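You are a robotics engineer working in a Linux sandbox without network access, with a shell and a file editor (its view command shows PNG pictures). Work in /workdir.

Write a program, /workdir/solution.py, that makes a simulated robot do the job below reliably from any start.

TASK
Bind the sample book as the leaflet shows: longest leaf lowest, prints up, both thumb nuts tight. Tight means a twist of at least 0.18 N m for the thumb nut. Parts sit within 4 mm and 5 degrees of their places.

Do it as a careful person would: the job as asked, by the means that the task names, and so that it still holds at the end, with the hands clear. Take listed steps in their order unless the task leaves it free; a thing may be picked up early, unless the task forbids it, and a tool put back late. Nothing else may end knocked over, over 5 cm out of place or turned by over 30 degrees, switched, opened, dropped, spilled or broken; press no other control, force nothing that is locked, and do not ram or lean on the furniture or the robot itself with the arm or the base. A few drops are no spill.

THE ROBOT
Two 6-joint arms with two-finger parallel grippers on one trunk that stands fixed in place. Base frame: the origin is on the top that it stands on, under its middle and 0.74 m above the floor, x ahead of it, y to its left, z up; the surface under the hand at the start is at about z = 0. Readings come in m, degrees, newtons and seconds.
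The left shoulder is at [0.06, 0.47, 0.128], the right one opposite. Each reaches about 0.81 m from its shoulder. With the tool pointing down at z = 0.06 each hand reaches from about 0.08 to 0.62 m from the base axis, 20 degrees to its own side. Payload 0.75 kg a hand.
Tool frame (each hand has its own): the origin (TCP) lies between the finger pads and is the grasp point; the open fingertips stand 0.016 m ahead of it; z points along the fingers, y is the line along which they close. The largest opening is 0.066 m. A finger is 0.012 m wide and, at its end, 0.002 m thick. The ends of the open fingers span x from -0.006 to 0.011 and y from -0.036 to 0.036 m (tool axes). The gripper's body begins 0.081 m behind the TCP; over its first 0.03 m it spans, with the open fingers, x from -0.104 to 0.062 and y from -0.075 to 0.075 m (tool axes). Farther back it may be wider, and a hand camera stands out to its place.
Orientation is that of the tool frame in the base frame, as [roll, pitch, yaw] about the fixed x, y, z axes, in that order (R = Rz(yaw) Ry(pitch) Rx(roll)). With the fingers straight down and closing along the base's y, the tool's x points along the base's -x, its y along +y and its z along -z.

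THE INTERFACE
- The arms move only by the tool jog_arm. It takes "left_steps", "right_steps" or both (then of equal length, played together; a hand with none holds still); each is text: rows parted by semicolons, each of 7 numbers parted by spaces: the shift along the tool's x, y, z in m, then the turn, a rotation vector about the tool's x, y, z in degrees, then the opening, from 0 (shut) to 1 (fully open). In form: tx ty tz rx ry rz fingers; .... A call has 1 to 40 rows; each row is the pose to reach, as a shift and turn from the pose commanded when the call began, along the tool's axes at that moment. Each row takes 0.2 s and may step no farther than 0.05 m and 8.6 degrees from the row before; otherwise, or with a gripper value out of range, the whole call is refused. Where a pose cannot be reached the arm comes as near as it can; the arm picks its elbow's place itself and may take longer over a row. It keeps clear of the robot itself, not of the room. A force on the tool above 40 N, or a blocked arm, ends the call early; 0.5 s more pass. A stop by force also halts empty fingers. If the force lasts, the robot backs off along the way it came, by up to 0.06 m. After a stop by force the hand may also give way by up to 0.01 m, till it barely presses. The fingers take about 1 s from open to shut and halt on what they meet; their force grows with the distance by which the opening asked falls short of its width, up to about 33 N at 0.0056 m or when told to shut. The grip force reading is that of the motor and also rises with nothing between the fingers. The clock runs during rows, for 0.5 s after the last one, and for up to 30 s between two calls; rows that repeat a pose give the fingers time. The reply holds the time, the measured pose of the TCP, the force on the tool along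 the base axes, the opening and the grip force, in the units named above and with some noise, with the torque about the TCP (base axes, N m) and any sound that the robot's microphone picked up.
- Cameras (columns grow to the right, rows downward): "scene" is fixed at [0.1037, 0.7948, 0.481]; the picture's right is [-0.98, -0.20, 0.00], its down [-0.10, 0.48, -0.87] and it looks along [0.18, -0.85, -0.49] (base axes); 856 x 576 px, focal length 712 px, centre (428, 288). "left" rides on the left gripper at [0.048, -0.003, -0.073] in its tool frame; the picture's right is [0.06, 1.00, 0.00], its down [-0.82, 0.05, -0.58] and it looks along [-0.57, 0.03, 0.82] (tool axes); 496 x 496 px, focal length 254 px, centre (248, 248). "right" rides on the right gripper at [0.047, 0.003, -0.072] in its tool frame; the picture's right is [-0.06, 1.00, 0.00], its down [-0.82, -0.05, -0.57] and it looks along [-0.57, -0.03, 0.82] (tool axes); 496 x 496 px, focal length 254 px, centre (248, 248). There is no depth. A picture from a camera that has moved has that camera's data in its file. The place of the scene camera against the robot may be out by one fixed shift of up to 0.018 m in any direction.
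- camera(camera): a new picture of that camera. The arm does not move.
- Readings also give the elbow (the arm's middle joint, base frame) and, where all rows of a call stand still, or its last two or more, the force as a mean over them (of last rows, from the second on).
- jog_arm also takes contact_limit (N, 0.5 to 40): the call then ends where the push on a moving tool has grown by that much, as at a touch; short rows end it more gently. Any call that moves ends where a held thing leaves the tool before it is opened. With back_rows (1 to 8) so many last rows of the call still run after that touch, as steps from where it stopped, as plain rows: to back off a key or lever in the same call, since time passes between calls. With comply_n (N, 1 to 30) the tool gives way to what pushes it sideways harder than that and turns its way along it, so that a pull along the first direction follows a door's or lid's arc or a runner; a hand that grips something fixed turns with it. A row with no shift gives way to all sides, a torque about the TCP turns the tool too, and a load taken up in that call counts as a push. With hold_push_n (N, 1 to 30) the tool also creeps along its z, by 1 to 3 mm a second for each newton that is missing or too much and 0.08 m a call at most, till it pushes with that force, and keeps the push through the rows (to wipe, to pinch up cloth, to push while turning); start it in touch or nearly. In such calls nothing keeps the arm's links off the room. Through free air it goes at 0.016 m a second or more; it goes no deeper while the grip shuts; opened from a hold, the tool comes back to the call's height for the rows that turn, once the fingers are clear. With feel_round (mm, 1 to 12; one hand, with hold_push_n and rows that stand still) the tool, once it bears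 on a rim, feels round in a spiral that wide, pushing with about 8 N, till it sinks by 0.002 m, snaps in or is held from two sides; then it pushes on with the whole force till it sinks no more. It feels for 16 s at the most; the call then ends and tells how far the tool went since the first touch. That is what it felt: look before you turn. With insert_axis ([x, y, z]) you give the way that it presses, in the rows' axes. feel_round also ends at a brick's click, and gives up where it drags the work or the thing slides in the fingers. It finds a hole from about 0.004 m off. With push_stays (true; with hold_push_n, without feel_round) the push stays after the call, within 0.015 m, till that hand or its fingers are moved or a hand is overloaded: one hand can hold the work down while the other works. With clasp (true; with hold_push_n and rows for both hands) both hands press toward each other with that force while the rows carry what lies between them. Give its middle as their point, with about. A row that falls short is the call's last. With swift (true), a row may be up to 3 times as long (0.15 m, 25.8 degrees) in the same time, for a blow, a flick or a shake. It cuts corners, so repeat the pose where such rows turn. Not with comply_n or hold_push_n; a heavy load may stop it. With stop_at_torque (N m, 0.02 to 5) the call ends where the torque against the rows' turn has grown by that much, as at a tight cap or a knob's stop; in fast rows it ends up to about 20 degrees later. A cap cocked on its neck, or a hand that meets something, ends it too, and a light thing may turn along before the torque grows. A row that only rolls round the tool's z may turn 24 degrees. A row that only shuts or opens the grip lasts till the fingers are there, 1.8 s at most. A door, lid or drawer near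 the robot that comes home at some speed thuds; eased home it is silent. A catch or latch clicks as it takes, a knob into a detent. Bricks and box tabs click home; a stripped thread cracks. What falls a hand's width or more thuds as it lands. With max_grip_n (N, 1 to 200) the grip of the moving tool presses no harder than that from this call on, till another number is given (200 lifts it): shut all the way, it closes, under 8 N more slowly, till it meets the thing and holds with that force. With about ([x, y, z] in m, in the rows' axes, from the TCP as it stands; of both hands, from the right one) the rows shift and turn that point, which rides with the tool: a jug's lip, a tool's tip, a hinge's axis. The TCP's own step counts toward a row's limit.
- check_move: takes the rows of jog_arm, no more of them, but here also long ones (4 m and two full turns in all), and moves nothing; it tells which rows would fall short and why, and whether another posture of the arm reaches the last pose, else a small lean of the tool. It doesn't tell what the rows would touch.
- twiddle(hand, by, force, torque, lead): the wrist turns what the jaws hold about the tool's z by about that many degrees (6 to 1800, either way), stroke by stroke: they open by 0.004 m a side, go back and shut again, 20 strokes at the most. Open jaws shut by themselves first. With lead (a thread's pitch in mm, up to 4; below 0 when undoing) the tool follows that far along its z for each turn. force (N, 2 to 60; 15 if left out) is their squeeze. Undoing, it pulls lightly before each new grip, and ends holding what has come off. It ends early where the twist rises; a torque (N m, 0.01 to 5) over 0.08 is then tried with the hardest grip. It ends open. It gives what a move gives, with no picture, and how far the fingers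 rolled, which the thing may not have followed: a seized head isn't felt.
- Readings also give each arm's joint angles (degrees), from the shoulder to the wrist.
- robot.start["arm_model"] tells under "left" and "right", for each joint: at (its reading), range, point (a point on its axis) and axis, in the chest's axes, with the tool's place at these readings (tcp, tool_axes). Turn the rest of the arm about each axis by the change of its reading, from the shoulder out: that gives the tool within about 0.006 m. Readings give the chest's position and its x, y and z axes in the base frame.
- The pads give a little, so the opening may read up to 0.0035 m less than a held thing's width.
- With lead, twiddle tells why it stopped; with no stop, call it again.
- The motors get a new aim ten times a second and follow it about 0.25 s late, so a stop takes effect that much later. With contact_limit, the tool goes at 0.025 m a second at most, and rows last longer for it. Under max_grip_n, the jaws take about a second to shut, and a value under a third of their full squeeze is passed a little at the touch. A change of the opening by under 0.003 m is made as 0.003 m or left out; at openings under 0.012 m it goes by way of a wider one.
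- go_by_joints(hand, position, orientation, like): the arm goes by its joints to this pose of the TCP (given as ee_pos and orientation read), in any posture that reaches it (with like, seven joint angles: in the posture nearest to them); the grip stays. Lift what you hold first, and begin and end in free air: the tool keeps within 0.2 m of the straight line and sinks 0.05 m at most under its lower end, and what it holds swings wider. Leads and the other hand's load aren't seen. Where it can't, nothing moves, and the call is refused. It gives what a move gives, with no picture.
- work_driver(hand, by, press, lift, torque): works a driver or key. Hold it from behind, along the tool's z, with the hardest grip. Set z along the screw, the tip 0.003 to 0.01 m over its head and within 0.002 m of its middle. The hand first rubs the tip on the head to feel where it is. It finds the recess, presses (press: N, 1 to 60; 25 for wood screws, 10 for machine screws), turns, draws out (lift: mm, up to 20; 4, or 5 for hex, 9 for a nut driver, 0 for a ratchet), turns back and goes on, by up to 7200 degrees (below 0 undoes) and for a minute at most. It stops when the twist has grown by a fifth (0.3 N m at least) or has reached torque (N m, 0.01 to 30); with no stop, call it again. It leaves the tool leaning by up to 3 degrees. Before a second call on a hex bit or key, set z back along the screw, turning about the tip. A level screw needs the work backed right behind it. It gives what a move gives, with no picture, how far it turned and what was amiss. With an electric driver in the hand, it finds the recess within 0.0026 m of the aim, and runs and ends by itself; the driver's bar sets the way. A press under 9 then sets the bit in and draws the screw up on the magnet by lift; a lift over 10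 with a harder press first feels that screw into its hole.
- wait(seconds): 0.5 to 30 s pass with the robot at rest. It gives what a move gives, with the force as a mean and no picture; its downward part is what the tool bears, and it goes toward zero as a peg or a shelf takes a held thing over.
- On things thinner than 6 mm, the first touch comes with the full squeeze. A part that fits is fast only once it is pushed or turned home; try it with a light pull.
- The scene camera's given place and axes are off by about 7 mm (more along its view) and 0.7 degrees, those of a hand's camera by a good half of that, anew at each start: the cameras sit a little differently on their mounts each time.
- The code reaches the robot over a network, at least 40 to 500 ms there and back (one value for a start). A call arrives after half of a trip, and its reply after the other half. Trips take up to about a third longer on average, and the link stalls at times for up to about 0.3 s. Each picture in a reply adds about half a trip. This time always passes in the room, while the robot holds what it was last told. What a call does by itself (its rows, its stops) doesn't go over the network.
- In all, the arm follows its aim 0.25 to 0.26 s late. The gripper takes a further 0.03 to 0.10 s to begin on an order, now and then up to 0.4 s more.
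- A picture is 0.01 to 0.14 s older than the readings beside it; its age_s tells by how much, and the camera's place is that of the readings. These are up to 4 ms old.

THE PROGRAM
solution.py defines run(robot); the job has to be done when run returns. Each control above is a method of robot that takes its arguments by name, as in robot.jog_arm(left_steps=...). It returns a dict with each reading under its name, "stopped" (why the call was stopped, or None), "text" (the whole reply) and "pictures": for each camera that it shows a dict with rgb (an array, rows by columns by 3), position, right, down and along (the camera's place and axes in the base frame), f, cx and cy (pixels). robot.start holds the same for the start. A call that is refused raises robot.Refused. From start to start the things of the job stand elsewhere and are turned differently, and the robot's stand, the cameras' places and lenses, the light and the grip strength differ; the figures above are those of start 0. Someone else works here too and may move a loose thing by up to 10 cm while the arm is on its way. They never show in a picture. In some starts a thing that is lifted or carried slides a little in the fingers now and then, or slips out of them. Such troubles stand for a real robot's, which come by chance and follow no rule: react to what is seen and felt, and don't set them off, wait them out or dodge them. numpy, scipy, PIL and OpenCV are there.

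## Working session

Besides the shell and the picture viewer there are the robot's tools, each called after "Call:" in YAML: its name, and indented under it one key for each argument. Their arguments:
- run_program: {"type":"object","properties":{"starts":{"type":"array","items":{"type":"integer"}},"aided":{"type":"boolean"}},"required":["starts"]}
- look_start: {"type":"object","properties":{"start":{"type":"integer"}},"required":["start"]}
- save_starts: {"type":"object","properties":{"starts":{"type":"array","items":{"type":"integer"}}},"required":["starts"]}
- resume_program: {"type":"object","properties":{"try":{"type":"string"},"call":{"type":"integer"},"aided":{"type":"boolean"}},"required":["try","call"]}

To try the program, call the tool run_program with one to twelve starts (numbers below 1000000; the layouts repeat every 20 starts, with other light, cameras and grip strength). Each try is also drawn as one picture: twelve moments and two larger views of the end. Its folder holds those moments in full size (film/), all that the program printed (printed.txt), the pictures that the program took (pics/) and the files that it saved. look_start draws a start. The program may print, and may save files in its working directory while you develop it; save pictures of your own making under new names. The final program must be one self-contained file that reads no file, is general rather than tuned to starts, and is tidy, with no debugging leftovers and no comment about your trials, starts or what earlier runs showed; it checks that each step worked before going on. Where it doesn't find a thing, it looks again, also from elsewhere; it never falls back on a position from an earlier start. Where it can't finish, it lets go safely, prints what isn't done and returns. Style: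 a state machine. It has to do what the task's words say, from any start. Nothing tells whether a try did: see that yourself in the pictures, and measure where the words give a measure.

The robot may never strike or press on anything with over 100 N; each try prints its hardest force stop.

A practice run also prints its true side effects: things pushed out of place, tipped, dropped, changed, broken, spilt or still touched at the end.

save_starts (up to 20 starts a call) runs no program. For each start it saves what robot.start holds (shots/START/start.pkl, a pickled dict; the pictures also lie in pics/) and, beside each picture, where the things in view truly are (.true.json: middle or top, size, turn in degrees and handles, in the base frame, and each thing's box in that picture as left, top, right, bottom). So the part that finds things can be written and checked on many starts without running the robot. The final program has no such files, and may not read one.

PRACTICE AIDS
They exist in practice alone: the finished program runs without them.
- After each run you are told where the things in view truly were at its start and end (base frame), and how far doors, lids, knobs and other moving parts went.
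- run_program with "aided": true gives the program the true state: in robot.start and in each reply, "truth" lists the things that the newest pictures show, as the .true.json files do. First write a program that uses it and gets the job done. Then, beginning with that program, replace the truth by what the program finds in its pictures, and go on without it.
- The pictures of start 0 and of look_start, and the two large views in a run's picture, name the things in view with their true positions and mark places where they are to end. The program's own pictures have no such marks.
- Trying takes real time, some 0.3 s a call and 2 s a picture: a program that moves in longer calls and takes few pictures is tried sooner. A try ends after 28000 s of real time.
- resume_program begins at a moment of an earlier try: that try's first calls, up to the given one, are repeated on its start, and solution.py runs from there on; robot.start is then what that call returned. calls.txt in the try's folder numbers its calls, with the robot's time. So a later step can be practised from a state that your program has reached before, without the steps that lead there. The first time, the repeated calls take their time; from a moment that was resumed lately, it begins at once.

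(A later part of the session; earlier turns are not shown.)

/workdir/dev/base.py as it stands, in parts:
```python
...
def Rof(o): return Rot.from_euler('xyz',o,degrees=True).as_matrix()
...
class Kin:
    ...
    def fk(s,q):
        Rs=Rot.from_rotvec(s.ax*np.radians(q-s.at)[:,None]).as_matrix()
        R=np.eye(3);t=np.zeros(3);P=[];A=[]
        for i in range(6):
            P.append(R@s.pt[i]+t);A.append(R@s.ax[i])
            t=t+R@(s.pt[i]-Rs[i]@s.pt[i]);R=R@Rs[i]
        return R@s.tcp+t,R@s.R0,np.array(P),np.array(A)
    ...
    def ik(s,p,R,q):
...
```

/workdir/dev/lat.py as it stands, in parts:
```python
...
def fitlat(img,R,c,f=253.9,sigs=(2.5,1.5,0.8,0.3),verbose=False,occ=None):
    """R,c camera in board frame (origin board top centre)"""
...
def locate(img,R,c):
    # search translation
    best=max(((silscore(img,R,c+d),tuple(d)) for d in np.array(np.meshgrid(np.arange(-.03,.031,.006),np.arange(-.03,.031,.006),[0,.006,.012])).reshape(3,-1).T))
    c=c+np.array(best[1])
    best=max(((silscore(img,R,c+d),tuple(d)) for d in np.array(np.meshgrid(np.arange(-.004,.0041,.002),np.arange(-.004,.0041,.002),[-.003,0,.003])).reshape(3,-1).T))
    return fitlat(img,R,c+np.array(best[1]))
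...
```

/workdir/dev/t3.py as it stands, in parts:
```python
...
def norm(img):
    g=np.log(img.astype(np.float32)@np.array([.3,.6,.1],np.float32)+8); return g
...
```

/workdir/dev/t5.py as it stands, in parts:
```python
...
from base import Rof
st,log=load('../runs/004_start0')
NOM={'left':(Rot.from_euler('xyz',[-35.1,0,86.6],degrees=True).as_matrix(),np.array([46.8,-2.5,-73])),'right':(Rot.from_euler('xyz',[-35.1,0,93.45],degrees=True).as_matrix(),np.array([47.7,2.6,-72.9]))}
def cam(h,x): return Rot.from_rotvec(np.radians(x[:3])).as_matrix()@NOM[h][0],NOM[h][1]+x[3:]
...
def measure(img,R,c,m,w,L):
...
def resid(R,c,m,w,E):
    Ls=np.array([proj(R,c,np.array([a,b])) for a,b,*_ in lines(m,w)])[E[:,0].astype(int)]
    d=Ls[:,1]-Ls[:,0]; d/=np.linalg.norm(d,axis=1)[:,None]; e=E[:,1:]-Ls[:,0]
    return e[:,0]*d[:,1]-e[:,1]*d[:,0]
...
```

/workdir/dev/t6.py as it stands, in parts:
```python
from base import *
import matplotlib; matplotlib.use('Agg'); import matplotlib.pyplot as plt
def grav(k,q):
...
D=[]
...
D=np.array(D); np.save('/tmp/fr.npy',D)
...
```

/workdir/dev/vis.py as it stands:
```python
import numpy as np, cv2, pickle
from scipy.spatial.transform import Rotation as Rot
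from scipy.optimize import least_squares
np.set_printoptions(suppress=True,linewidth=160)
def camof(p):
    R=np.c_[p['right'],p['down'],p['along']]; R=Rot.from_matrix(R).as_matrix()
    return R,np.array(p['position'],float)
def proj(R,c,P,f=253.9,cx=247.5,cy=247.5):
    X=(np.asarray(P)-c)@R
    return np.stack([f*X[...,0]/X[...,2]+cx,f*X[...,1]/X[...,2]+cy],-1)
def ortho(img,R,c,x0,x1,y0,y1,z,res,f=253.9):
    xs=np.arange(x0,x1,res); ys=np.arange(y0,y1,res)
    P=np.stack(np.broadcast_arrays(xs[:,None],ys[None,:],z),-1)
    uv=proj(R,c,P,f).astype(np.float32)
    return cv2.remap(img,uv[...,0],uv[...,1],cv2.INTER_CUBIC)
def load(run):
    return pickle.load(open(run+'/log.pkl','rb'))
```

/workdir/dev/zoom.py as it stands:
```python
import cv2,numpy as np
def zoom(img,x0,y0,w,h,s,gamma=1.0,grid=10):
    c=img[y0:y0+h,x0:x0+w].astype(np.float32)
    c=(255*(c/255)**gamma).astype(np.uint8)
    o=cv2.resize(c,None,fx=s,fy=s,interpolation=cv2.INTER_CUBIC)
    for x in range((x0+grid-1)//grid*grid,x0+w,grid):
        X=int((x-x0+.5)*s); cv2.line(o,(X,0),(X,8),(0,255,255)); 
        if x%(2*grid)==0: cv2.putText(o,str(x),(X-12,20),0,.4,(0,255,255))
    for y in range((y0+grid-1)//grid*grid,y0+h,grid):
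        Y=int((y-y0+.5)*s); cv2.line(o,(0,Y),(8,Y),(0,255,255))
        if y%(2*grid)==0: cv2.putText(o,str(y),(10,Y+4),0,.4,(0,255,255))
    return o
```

View /workdir/pics/a.png

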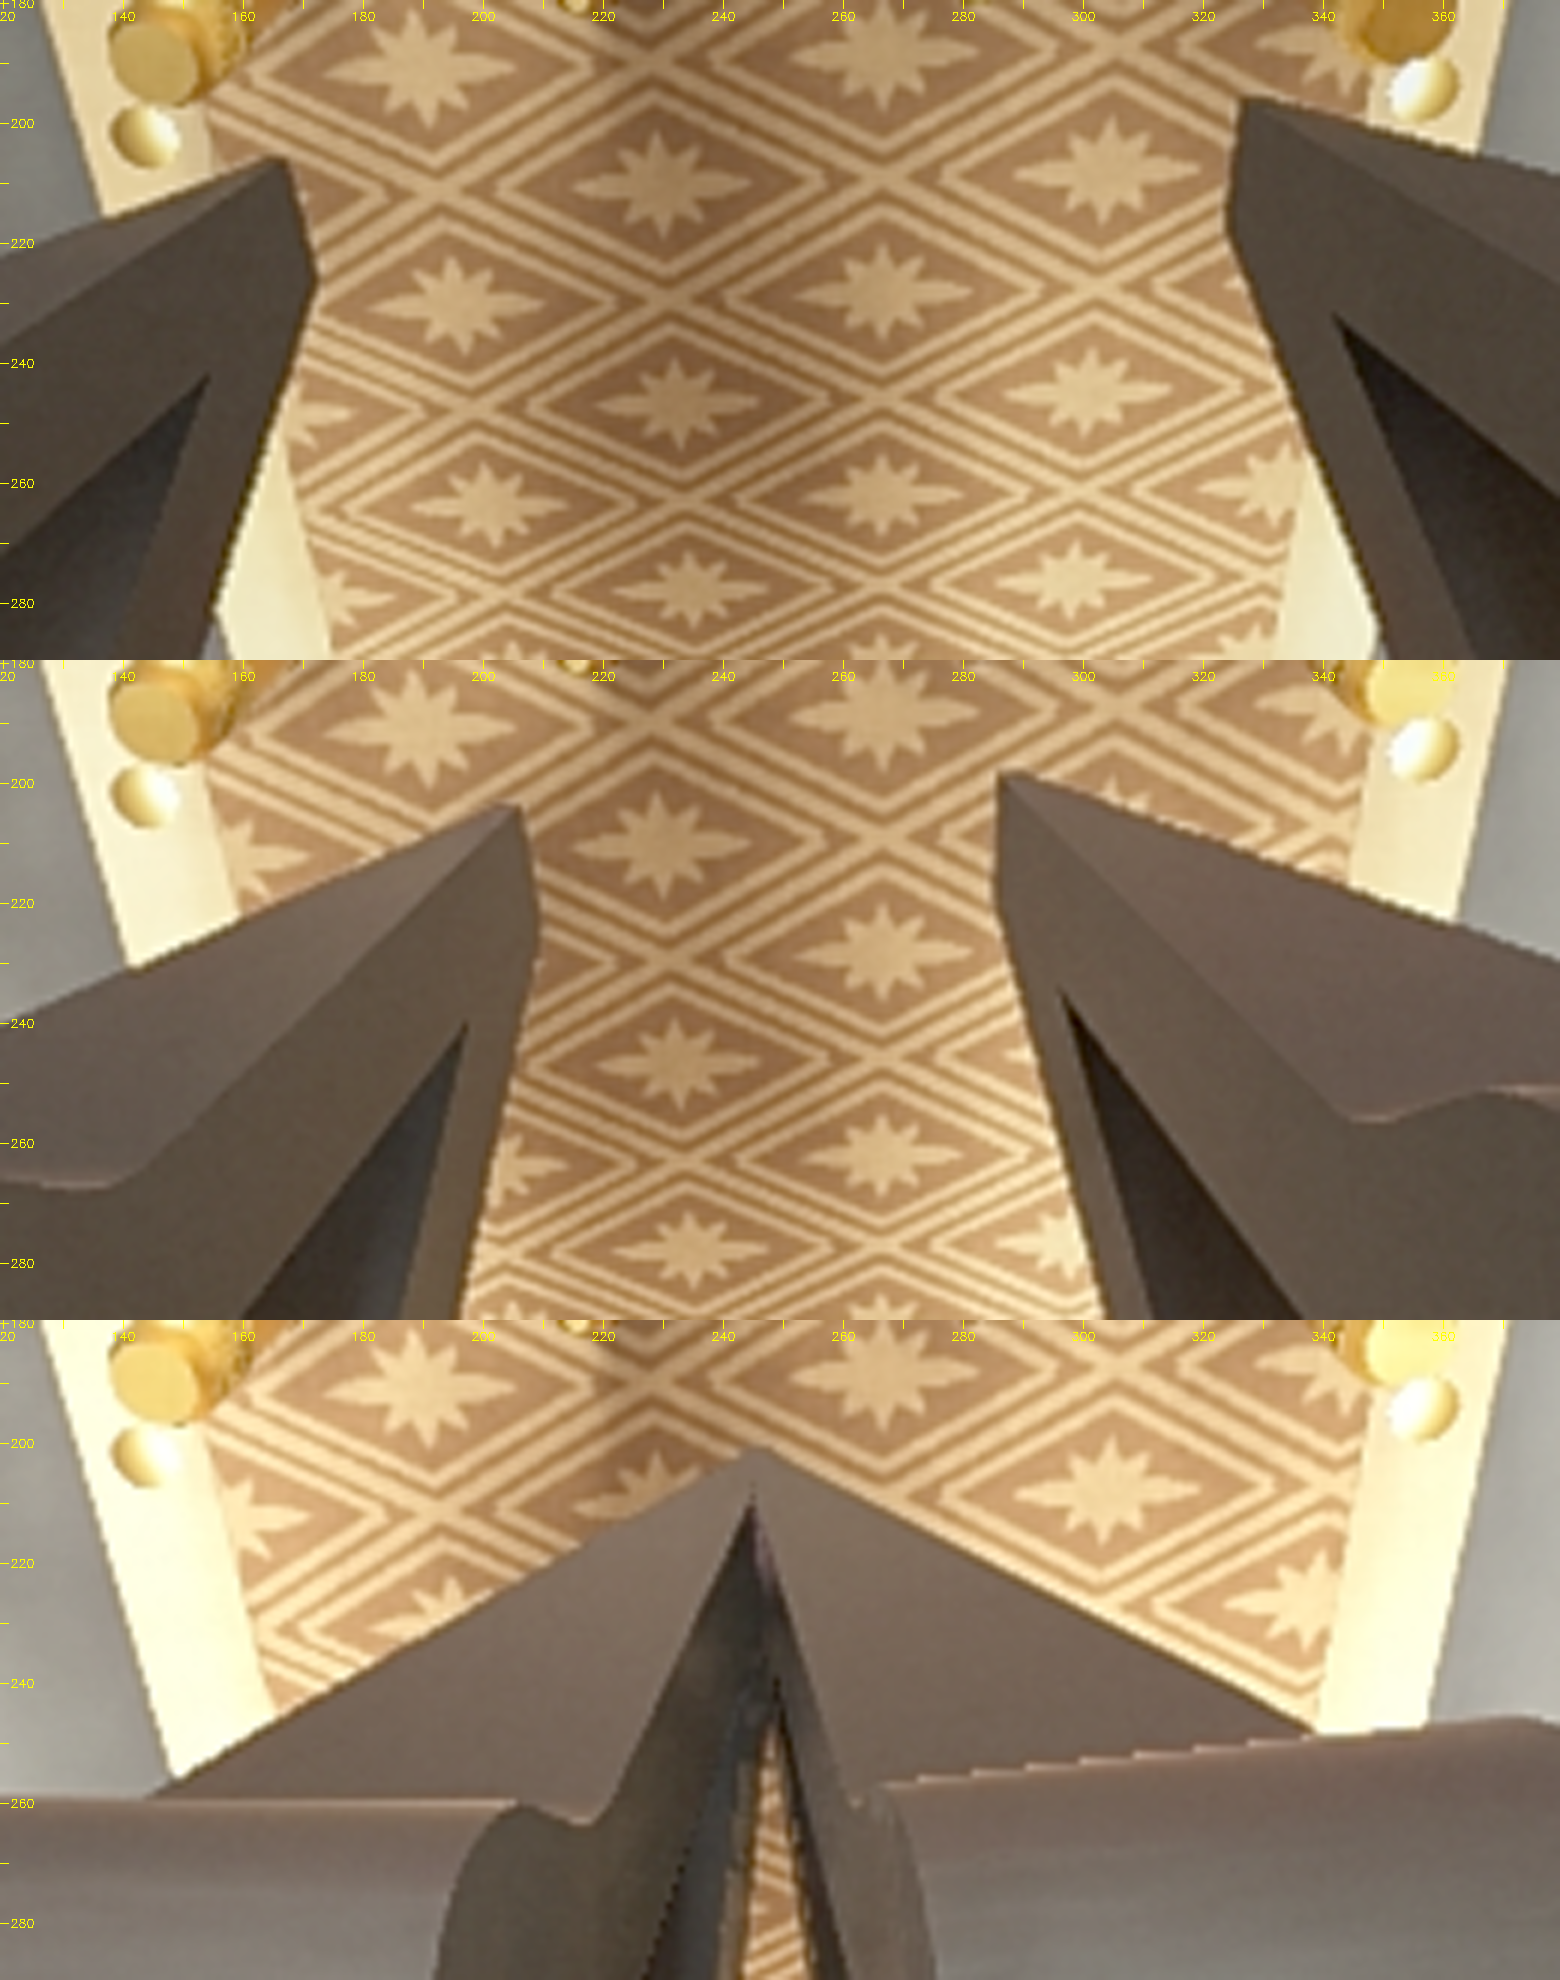

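```bash
cd /workdir/dev; cat > plot.py <<'E'
import numpy as np,cv2
COL=[(200,0,0),(0,0,220),(0,150,0),(0,160,220),(180,0,180),(150,150,0),(0,0,0),(120,120,120)]
def scat(x,y,c=None,title='',W=300,H=300):
    im=np.full((H,W,3),255,np.uint8); x=np.array(x);y=np.array(y)
    if len(x)==0: return im
    c=np.zeros(len(x),int) if c is None else np.array(c,int)
    x0,x1,y0,y1=x.min(),x.max()+1e-6,y.min(),y.max()+1e-6
    fx=lambda v:int(35+(v-x0)/(x1-x0)*(W-45)); fy=lambda v:int(H-20-(v-y0)/(y1-y0)*(H-40))
    def ticks(a,b):
        s=10**np.floor(np.log10((b-a)/3)); s*=1 if (b-a)/s<7 else 2 if (b-a)/s<14 else 5
        return np.arange(np.ceil(a/s),np.floor(b/s)+1)*s
    for t in ticks(x0,x1): cv2.line(im,(fx(t),15),(fx(t),H-20),(220,220,220)); cv2.putText(im,'%.3g'%t,(fx(t)-8,H-6),0,.35,(0,0,0))
    for t in ticks(y0,y1): cv2.line(im,(35,fy(t)),(W,fy(t)),(220,220,220)); cv2.putText(im,'%.3g'%t,(0,fy(t)+4),0,.35,(0,0,0))
    for a,b,k in zip(x,y,c): cv2.circle(im,(fx(a),fy(b)),2,COL[k%8],-1)
    cv2.putText(im,title,(40,12),0,.4,(0,0,0)); return im
E
python3 - <<'E'
s=open('t6.py').read()
s=s.replace("import matplotlib; matplotlib.use('Agg'); import matplotlib.pyplot as plt","from plot import *")
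s=s[:s.index('fig,ax')]+'''
rows=[[],[],[]]
for j in range(6):
    mv=D[:,3+j]; o=D[:,9+j]; g=D[:,15+j]; m=abs(mv)>.15
    rows[0].append(scat(np.clip(mv,-3,3),o,D[:,0]*2+D[:,1],f'j{j} move vs cmd-q'))
    rows[1].append(scat(g[m],o[m],mv[m]>0,'grav'))
    rows[2].append(scat(np.clip(mv,-3,3),o,D[:,2]>0,'hold'))
cv2.imwrite('../pics/a.png',np.vstack([np.hstack(r) for r in rows]))
'''
open('t6.py','w').write(s)
E
python3 t6.py
```

```text
(no output)
```

View /workdir/pics/a.png

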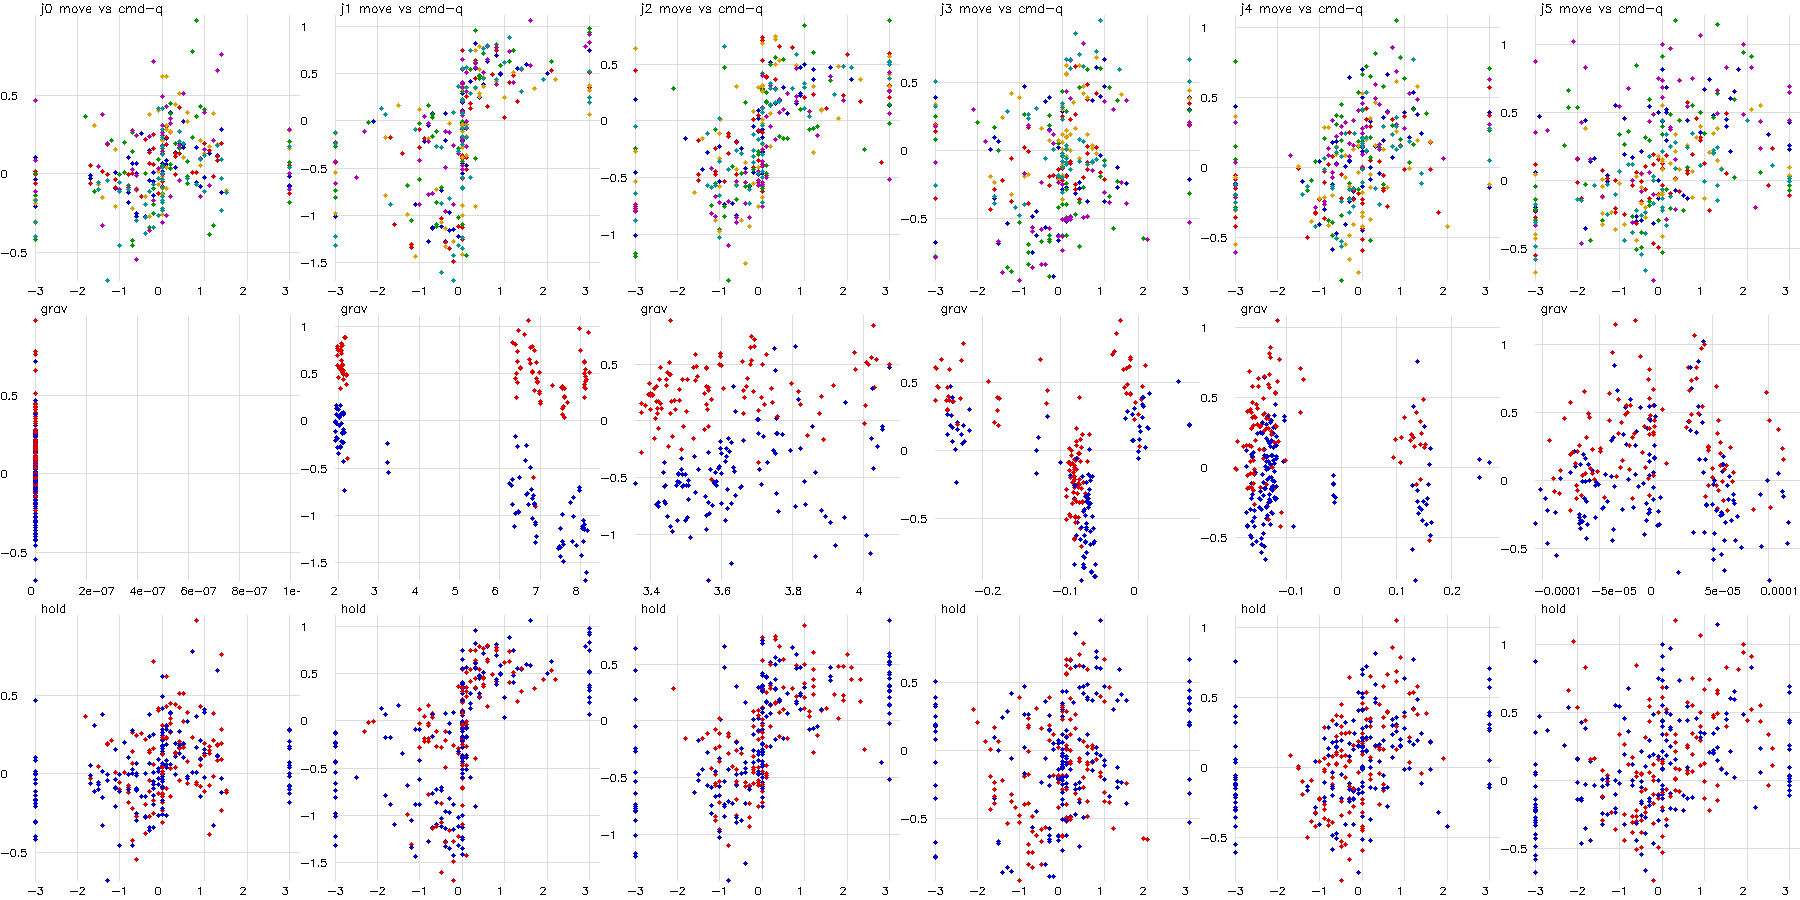

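```bash
cd /workdir/dev; python3 - <<'E'
import numpy as np
np.set_printoptions(suppress=True,linewidth=170,precision=2)
D=np.load('/tmp/fr.npy')
for n in range(3):
  for h in range(2):
    E=D[(D[:,0]==n)&(D[:,1]==h)]
    for a,b in[(1,15),(21,35),(40,54)]:
        F=E[a:b]; out=[]
        for j in range(6):
            mv=F[:,3+j];o=F[:,9+j]; p=o[mv>.15];m=o[mv<-.15]
            out.append('%5.2f %4.2f %4.2f'%((p.mean()+m.mean())/2,(p.mean()-m.mean())/2,np.r_[p-p.mean(),m-m.mean()].std()))
        print(n,h,'g %.1f %.1f'%(F[:,16].mean(),F[:,17].mean()),' | '.join(out))
E=D[(D[:,0]==0)&(D[:,1]==1)]
print(np.c_[E[:15,3:15]])
E
```

```text
0 0 g 2.1 3.4  0.11 0.03 0.14 |  0.29 0.34 0.12 | -0.23 0.38 0.08 | -0.35 0.15 0.09 |  0.31 0.21 0.09 |  0.46 0.16 0.17
0 0 g 8.1 4.0 -0.05 0.09 0.10 | -0.38 0.79 0.06 |  0.11 0.33 0.11 |  0.37 0.13 0.15 | -0.08 0.24 0.13 | -0.04 0.15 0.24
0 0 g 6.4 3.6  0.07 0.13 0.11 | -0.25 0.74 0.13 | -0.01 0.40 0.16 | -0.52 0.20 0.12 |  0.09 0.17 0.28 |  0.39 0.07 0.14
0 1 g 7.6 3.7  0.06 0.03 0.08 | -0.61 0.78 0.11 |  0.19 0.32 0.16 |  0.20 0.16 0.14 | -0.10 0.13 0.14 | -0.12 0.16 0.12
0 1 g 2.1 3.4  0.12 0.03 0.13 |  0.19 0.37 0.10 | -0.14 0.36 0.06 | -0.18 0.05 0.05 |  0.10 0.20 0.15 |  0.05 0.09 0.21
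0 1 g 6.9 3.6  0.11 0.05 0.06 | -0.41 0.72 0.11 |  0.08 0.38 0.12 | -0.26 0.10 0.11 | -0.10 0.03 0.16 |  0.17 0.10 0.13
1 0 g 2.1 3.4  0.30 0.17 0.27 |  0.24 0.21 0.28 | -0.37 0.35 0.11 | -0.49 0.22 0.13 |  0.58 0.24 0.13 |  0.61 0.11 0.28
1 0 g 8.1 4.0 -0.23 0.10 0.16 | -0.26 0.83 0.05 |  0.41 0.20 0.16 |  0.35 0.15 0.07 | -0.19 0.21 0.23 | -0.23 0.14 0.12
1 0 g 6.4 3.6  0.14 0.12 0.13 |  0.11 0.60 0.21 | -0.36 0.33 0.28 | -0.64 0.12 0.14 |  0.19 0.22 0.19 |  0.38 0.16 0.23
1 1 g 7.6 3.7 -0.02 0.19 0.08 | -0.41 0.72 0.08 |  0.08 0.44 0.20 |  0.39 0.13 0.12 | -0.16 0.12 0.12 | -0.12 0.19 0.10
1 1 g 2.0 3.4  0.24 0.11 0.13 |  0.27 0.30 0.17 | -0.35 0.39 0.23 | -0.07 0.12 0.04 |  0.25 0.15 0.16 |  0.12 0.15 0.25
1 1 g 6.9 3.6  0.02 0.14 0.15 | -0.32 0.54 0.47 |  0.02 0.34 0.45 | -0.07 0.17 0.12 | -0.08 0.19 0.30 |  0.10 0.20 0.11
2 0 g 2.1 3.4  0.45 0.13 0.18 |  0.24 0.33 0.11 | -0.26 0.39 0.12 | -0.53 0.19 0.14 |  0.40 0.18 0.11 |  0.76 0.11 0.21
2 0 g 6.7 3.9 -0.15 0.09 0.15 |  0.09 0.69 0.21 | -0.43 0.49 0.16 |  0.28 0.19 0.17 |  0.14 0.19 0.18 | -0.07 0.14 0.24
2 0 g 6.4 3.6  0.12 0.12 0.09 | -0.18 0.75 0.10 | -0.19 0.45 0.14 | -0.63 0.13 0.11 |  0.16 0.14 0.20 |  0.41 0.16 0.15
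2 1 g 8.1 3.7  0.00 0.13 0.10 | -0.62 1.02 0.04 |  0.06 0.20 0.15 |  0.50 0.23 0.10 | -0.07 0.13 0.23 | -0.15 0.26 0.15
2 1 g 2.0 3.5 -0.18 0.13 0.19 |  0.32 0.38 0.16 | -0.16 0.43 0.17 | -0.12 0.03 0.12 |  0.15 0.17 0.21 |  0.08 0.11 0.16
2 1 g 6.9 3.6 -0.05 0.10 0.12 | -0.32 0.54 0.34 | -0.08 0.43 0.15 | -0.23 0.18 0.07 | -0.08 0.21 0.16 |  0.03 0.12 0.16
[[ 14.3   27.1    2.79  -0.01 -20.26 -45.29  -0.12   0.35  -0.37   0.25  -0.36  -0.55]
 [  0.4    0.1   -0.2   -0.9    0.2   -0.3    0.13  -0.08   0.01   0.02   0.05  -0.13]
 [ -1.3    0.     0.     0.6    0.     0.9    0.18  -0.6    0.73   0.02  -0.59   0.3 ]
 [  0.8    0.     0.     0.8   -0.1    0.2    0.01  -1.13   0.28   0.42  -0.19  -0.1 ]
 [  0.     0.     0.4   -0.3    0.    -0.1    0.16  -0.61   0.66   0.07  -0.43  -0.49]
 [ -0.5    0.     0.     0.3    0.5   -1.1   -0.14  -1.25   0.71   0.62  -0.05  -0.23]
 [  0.     0.6    0.     0.4   -1.3   -0.1   -0.09   0.15   0.53   0.46  -0.5   -0.1 ]
 [  1.     1.     0.    -1.2    1.    -0.6    0.13   0.04   0.01  -0.06  -0.01  -0.31]
 [ -0.2   -1.2   -0.8   -0.8   -1.     0.3    0.06  -1.31  -0.14   0.17  -0.23   0.02]
 [  0.3    0.2    0.7    0.6    0.4   -0.2    0.11   0.13   0.65   0.37   0.05  -0.46]
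 [ -0.1   -0.2   -0.8    0.3    0.5    0.4   -0.13  -1.48  -0.11   0.26  -0.16  -0.08]
 [ -1.3   -0.1   -0.1    0.    -0.9    0.1   -0.    -1.12  -0.35   0.01  -0.11   0.18]
 [  1.     0.    -0.8    0.2   -0.2   -0.9    0.16  -0.05  -0.29   0.22  -0.15  -0.25]
 [  0.7    0.     0.1    0.6   -0.2    1.5    0.01  -0.4    0.39   0.48  -0.16   0.05]
 [ -0.7    0.3    1.    -0.8    0.2    0.6    0.03   0.35   0.21  -0.01   0.29   0.08]]
```

```bash
cd /workdir/dev; cat > t7.py <<'E'
from lat import *
from base import Kin,Rof,J
import t5
FM=np.array([6,-0.12,-3.94,17.35,-22.77,5.22,5.75,2.42,14.48,19.25])
def grav(k,q):
    p,R,P,A=k.fk(q)
    pts=[(P[1]+P[2])/2,(P[2]+P[4])/2,P[4]+(p-P[4])*.5]; ms=[.8,.9,.9]; first=[1,2,5]
    t=np.zeros(6)
    for c,m,f in zip(pts,ms,first):
        for i in range(f+1): t[i]+=A[i]@np.cross(c-P[i],[0,0,-9.8*m])
    return t
def predict(k,x,q,h):
    p,R,_,_=k.fk(q+x[:6]+x[15:21]*grav(k,q)); p=p+x[12:15]/1e3
    Rm,cm=t5.cam(h,x[6:12]); return R@Rm,p+R@cm/1e3
for run,O in [('004_start0',[.255,-.02]),('005_start1',[.255,-.02]),('005_start4',[.255,-.02]),('005_start18',[.205,.03])]:
  run='../runs/'+run; O=np.array(O+[.012]); st,log=load(run)
  for h in ['right','left']:
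    k=Kin(st['arm_model'][h]); idx=[i for i,l in enumerate(log) if l[1]==h and l[0]=='book']
    Q={i:k.ik(np.array(log[i][3][h+'_ee_pos']),Rof(log[i][3][h+'_orientation']),np.array(log[i][3][h+'_joint angles'])[J]) for i in idx}
    imgs={i:log[i][2]['pictures'][h]['rgb'] for i in idx}
    xf=np.zeros(6); fs=np.array([.3]*3+[3.]*3)
    for L in(30,15,8,4,3):
        E=np.vstack([t5.measure(imgs[i],*t5.cam(h,xf),FM,66,L) for i in idx[:6]])
        xf=least_squares(lambda x:np.r_[t5.resid(*t5.cam(h,x),FM,66,E)/(L/4),x/fs],xf,loss='cauchy').x
    tr={}
    if '004' in run: tr={i:v for i,v in pickle.load(open(run+'/true.pkl','rb')).items() if i in idx}
    else:
      i=idx[0]; R,c=predict(k,np.r_[np.zeros(6),xf,np.zeros(9)],Q[i],h); rng=np.random.default_rng(0)
      for t in range(30):
        dR=Rot.from_rotvec(rng.normal(size=3)*.04*(t>0)).as_matrix()
        r=locate(imgs[i],dR@R,c-O)
        if r and r[2]>.7 and np.linalg.norm(r[1]+O-c)<.02: tr[i]=(r[0],r[1]+O,r[2],r[3]); break
      else: print('fail'); continue
    sig=np.r_[[2]*6,[.3]*3,[3]*3,[3,3,3],[.01,.2,.3,.5,.5,.01]]; x0=np.r_[np.zeros(6),xf,np.zeros(9)]
    for rep in range(4):
        good=[i for i in idx if i in tr and tr[i][2]>.55]
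        def f(x):
            r=[(x-x0)/sig]
            for i in good:
                R,c=predict(k,x,Q[i],h)
                r+=[Rot.from_matrix(R@tr[i][0].T).as_rotvec(degrees=True)/.1,(c-tr[i][1])*1e3/.4]
            return np.concatenate(r)
        s=least_squares(f,x0)
        for i in idx:
            if i not in good:
                R,c=predict(k,s.x,Q[i],h); r=fitlat(imgs[i],R,c-O)
                if r is not None: tr[i]=(r[0],r[1]+O,r[2],r[3])
    i=good[0]; R,c=predict(k,np.r_[np.zeros(6),xf,np.zeros(9)],Q[i],h)
    print(run[-10:],h,len(good),'roterr',Rot.from_matrix(tr[i][0]@R.T).as_rotvec(degrees=True).round(1),((tr[i][1]-c)*1e3).round(1),'off',s.x[:6].round(1),'base',s.x[12:15].round(1),'comp',s.x[16:20].round(2),'\n     finger',xf.round(2),'kin-finger',(s.x[6:12]-xf).round(2),'rms',s.fun[21:].std().round(2))
E
export OMP_NUM_THREADS=1 OPENBLAS_NUM_THREADS=1; time python3 t7.py
```

```text
004_start0 right 18 roterr [-1.5 -0.4  0.8] [ 0.  -0.4  1.5] off [ 0.3  0.3  0.5 -1.6  1.  -0.6] base [2.4 1.3 0.1] comp [ 0.01 -0.19 -0.14 -0.19] 
     finger [ 0.42  0.04  0.59  2.68  2.09 -6.76] kin-finger [-0.22 -0.   -0.01  2.89 -0.18 -1.54] rms 0.93
004_start0 left 10 roterr [ 0.3 -1.8  2.5] [-7.1 -2.7 -0.5] off [-0.2 -0.  -1.6 -1.1 -1.7  1.9] base [-11.7  -0.2   0.3] comp [ 0.08  0.28 -0.2  -0.22] 
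     finger [-0.37 -0.06 -0.41 -4.1   4.82  4.28] kin-finger [ 0.15  0.14 -0.04  2.6   0.23 -1.26] rms 0.71
005_start1 right 4 roterr [-2.7 -3.9  1.3] [3.  1.3 2.8] off [ 1.7  0.8  0.9 -4.8  0.5  1.9] base [4.5 2.4 2.2] comp [-0.04 -0.25 -0.24 -0.09] 
     finger [ 0.2  -0.11  0.27 -1.5   1.57  3.38] kin-finger [-0.2  -0.01  0.05  2.6  -0.35 -0.79] rms 0.73
005_start1 left 4 roterr [ 0.1 -0.2 -0.7] [-0.6 -1.3  1.1] off [-0.3 -1.5 -0.9  0.3  0.5 -1.2] base [-1.3  0.3 -0.1] comp [ 0.21  0.15 -0.02 -0.17] 
     finger [-0.24  0.26 -0.02 -1.18  1.01  3.08] kin-finger [ 0.17  0.07  0.02  2.52  0.38 -0.93] rms 0.94
005_start4 right 4 roterr [ 3.3 -0.1 -5.1] [-10.5   1.3  -1.1] off [ 0.1 -0.2  0.7  1.8 -2.6  4.6] base [-4.3 -2.8 -1. ] comp [-0.02 -0.17  0.08 -0.01] 
     finger [ 0.59 -0.06  0.14  2.65 -1.92  0.39] kin-finger [-0.34  0.04  0.11  2.45 -0.69 -1.73] rms 0.39
005_start4 left 4 roterr [-0.9 -0.1 -1.8] [-2.4 -1.1  2.6] off [-0.3 -0.1 -0.9  1.3  0.2 -2.7] base [-2.4  3.5 -0.9] comp [ 0.04  0.04 -0.16  0.01] 
     finger [ 0.05  0.42 -0.71 -1.33  2.03  1.12] kin-finger [0.21 0.08 0.06 2.44 0.22 0.25] rms 0.54
05_start18 right 4 roterr [-0.2  0.3  1.5] [ 1.7 -1.8  2.2] off [ 0.3  0.1  0.2 -0.2  0.3 -1.1] base [ 1.9 -0.5  0.1] comp [-0.01 -0.13 -0.12 -0.07] 
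     finger [-0.32 -0.41  0.42 -5.03  1.94  3.81] kin-finger [-0.23  0.09 -0.02  2.17 -0.47 -0.57] rms 0.62
05_start18 left 4 roterr [-0.3  0.7  2.2] [ 2.1 -0.6  2.7] off [-0.4 -0.1 -0.5  0.6  0.   1.5] base [-2.   3.3  0.7] comp [ 0.09 -0.   -0.02 -0.25] 
     finger [-0.57  0.18 -0.42  3.32 -0.4   0.98] kin-finger [ 0.19  0.02 -0.04  2.81  0.6  -1.97] rms 0.49
real	0m33.479s
user	0m31.929s
sys	0m0.974s
```

```bash
cd /workdir/dev; cat > t8.py <<'E'
from vis import *
from zoom import zoom
run='../runs/004_start0'; st,log=load(run); tr=pickle.load(open(run+'/true.pkl','rb'))
def plane(i,O,U,V,ur,vr,res):
    l=log[i]; img=l[2]['pictures'][l[1]]['rgb']; R,c=tr[i][:2]
    us=np.arange(*ur,res); vs=np.arange(*vr,res)
    P=(np.array(O)+us[None,:,None]*np.array(U)+vs[:,None,None]*np.array(V))/1e3
    uv=proj(R,c,P).astype(np.float32); o=cv2.remap(img,uv[...,0],uv[...,1],cv2.INTER_CUBIC)[...,::-1].copy()
    for u in range(int(ur[0]),int(ur[1])):
        X=int((u-ur[0])/res); cv2.line(o,(X,0),(X,4+6*(u%5==0)),(255,255,0))
        if u%10==0: cv2.putText(o,str(u),(X-8,22),0,.4,(255,255,0))
    for v in range(int(vr[0]),int(vr[1])):
        Y=int((v-vr[0])/res); cv2.line(o,(0,Y),(4+6*(v%5==0),Y),(255,255,0))
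        if v%10==0: cv2.putText(o,str(v),(12,Y+4),0,.4,(255,255,0))
    return o
a=[plane(i,[255,-20,57],[1,0,0],[0,1,0],(-55,55),(-105,-81),.125) for i in(7,15,6,51)]
b=[plane(i,[255,-113.2,0],[1,0,0],[0,0,1],(-55,55),(6,66),.125) for i in(15,11,56)]
A=np.vstack(a);B=np.vstack(b); A=np.vstack([A,np.zeros((len(B)-len(A),A.shape[1],3),np.uint8)])
cv2.imwrite('../pics/a.png',np.hstack([A,B]))
E
python3 t8.py
```

```text
(no output)
```

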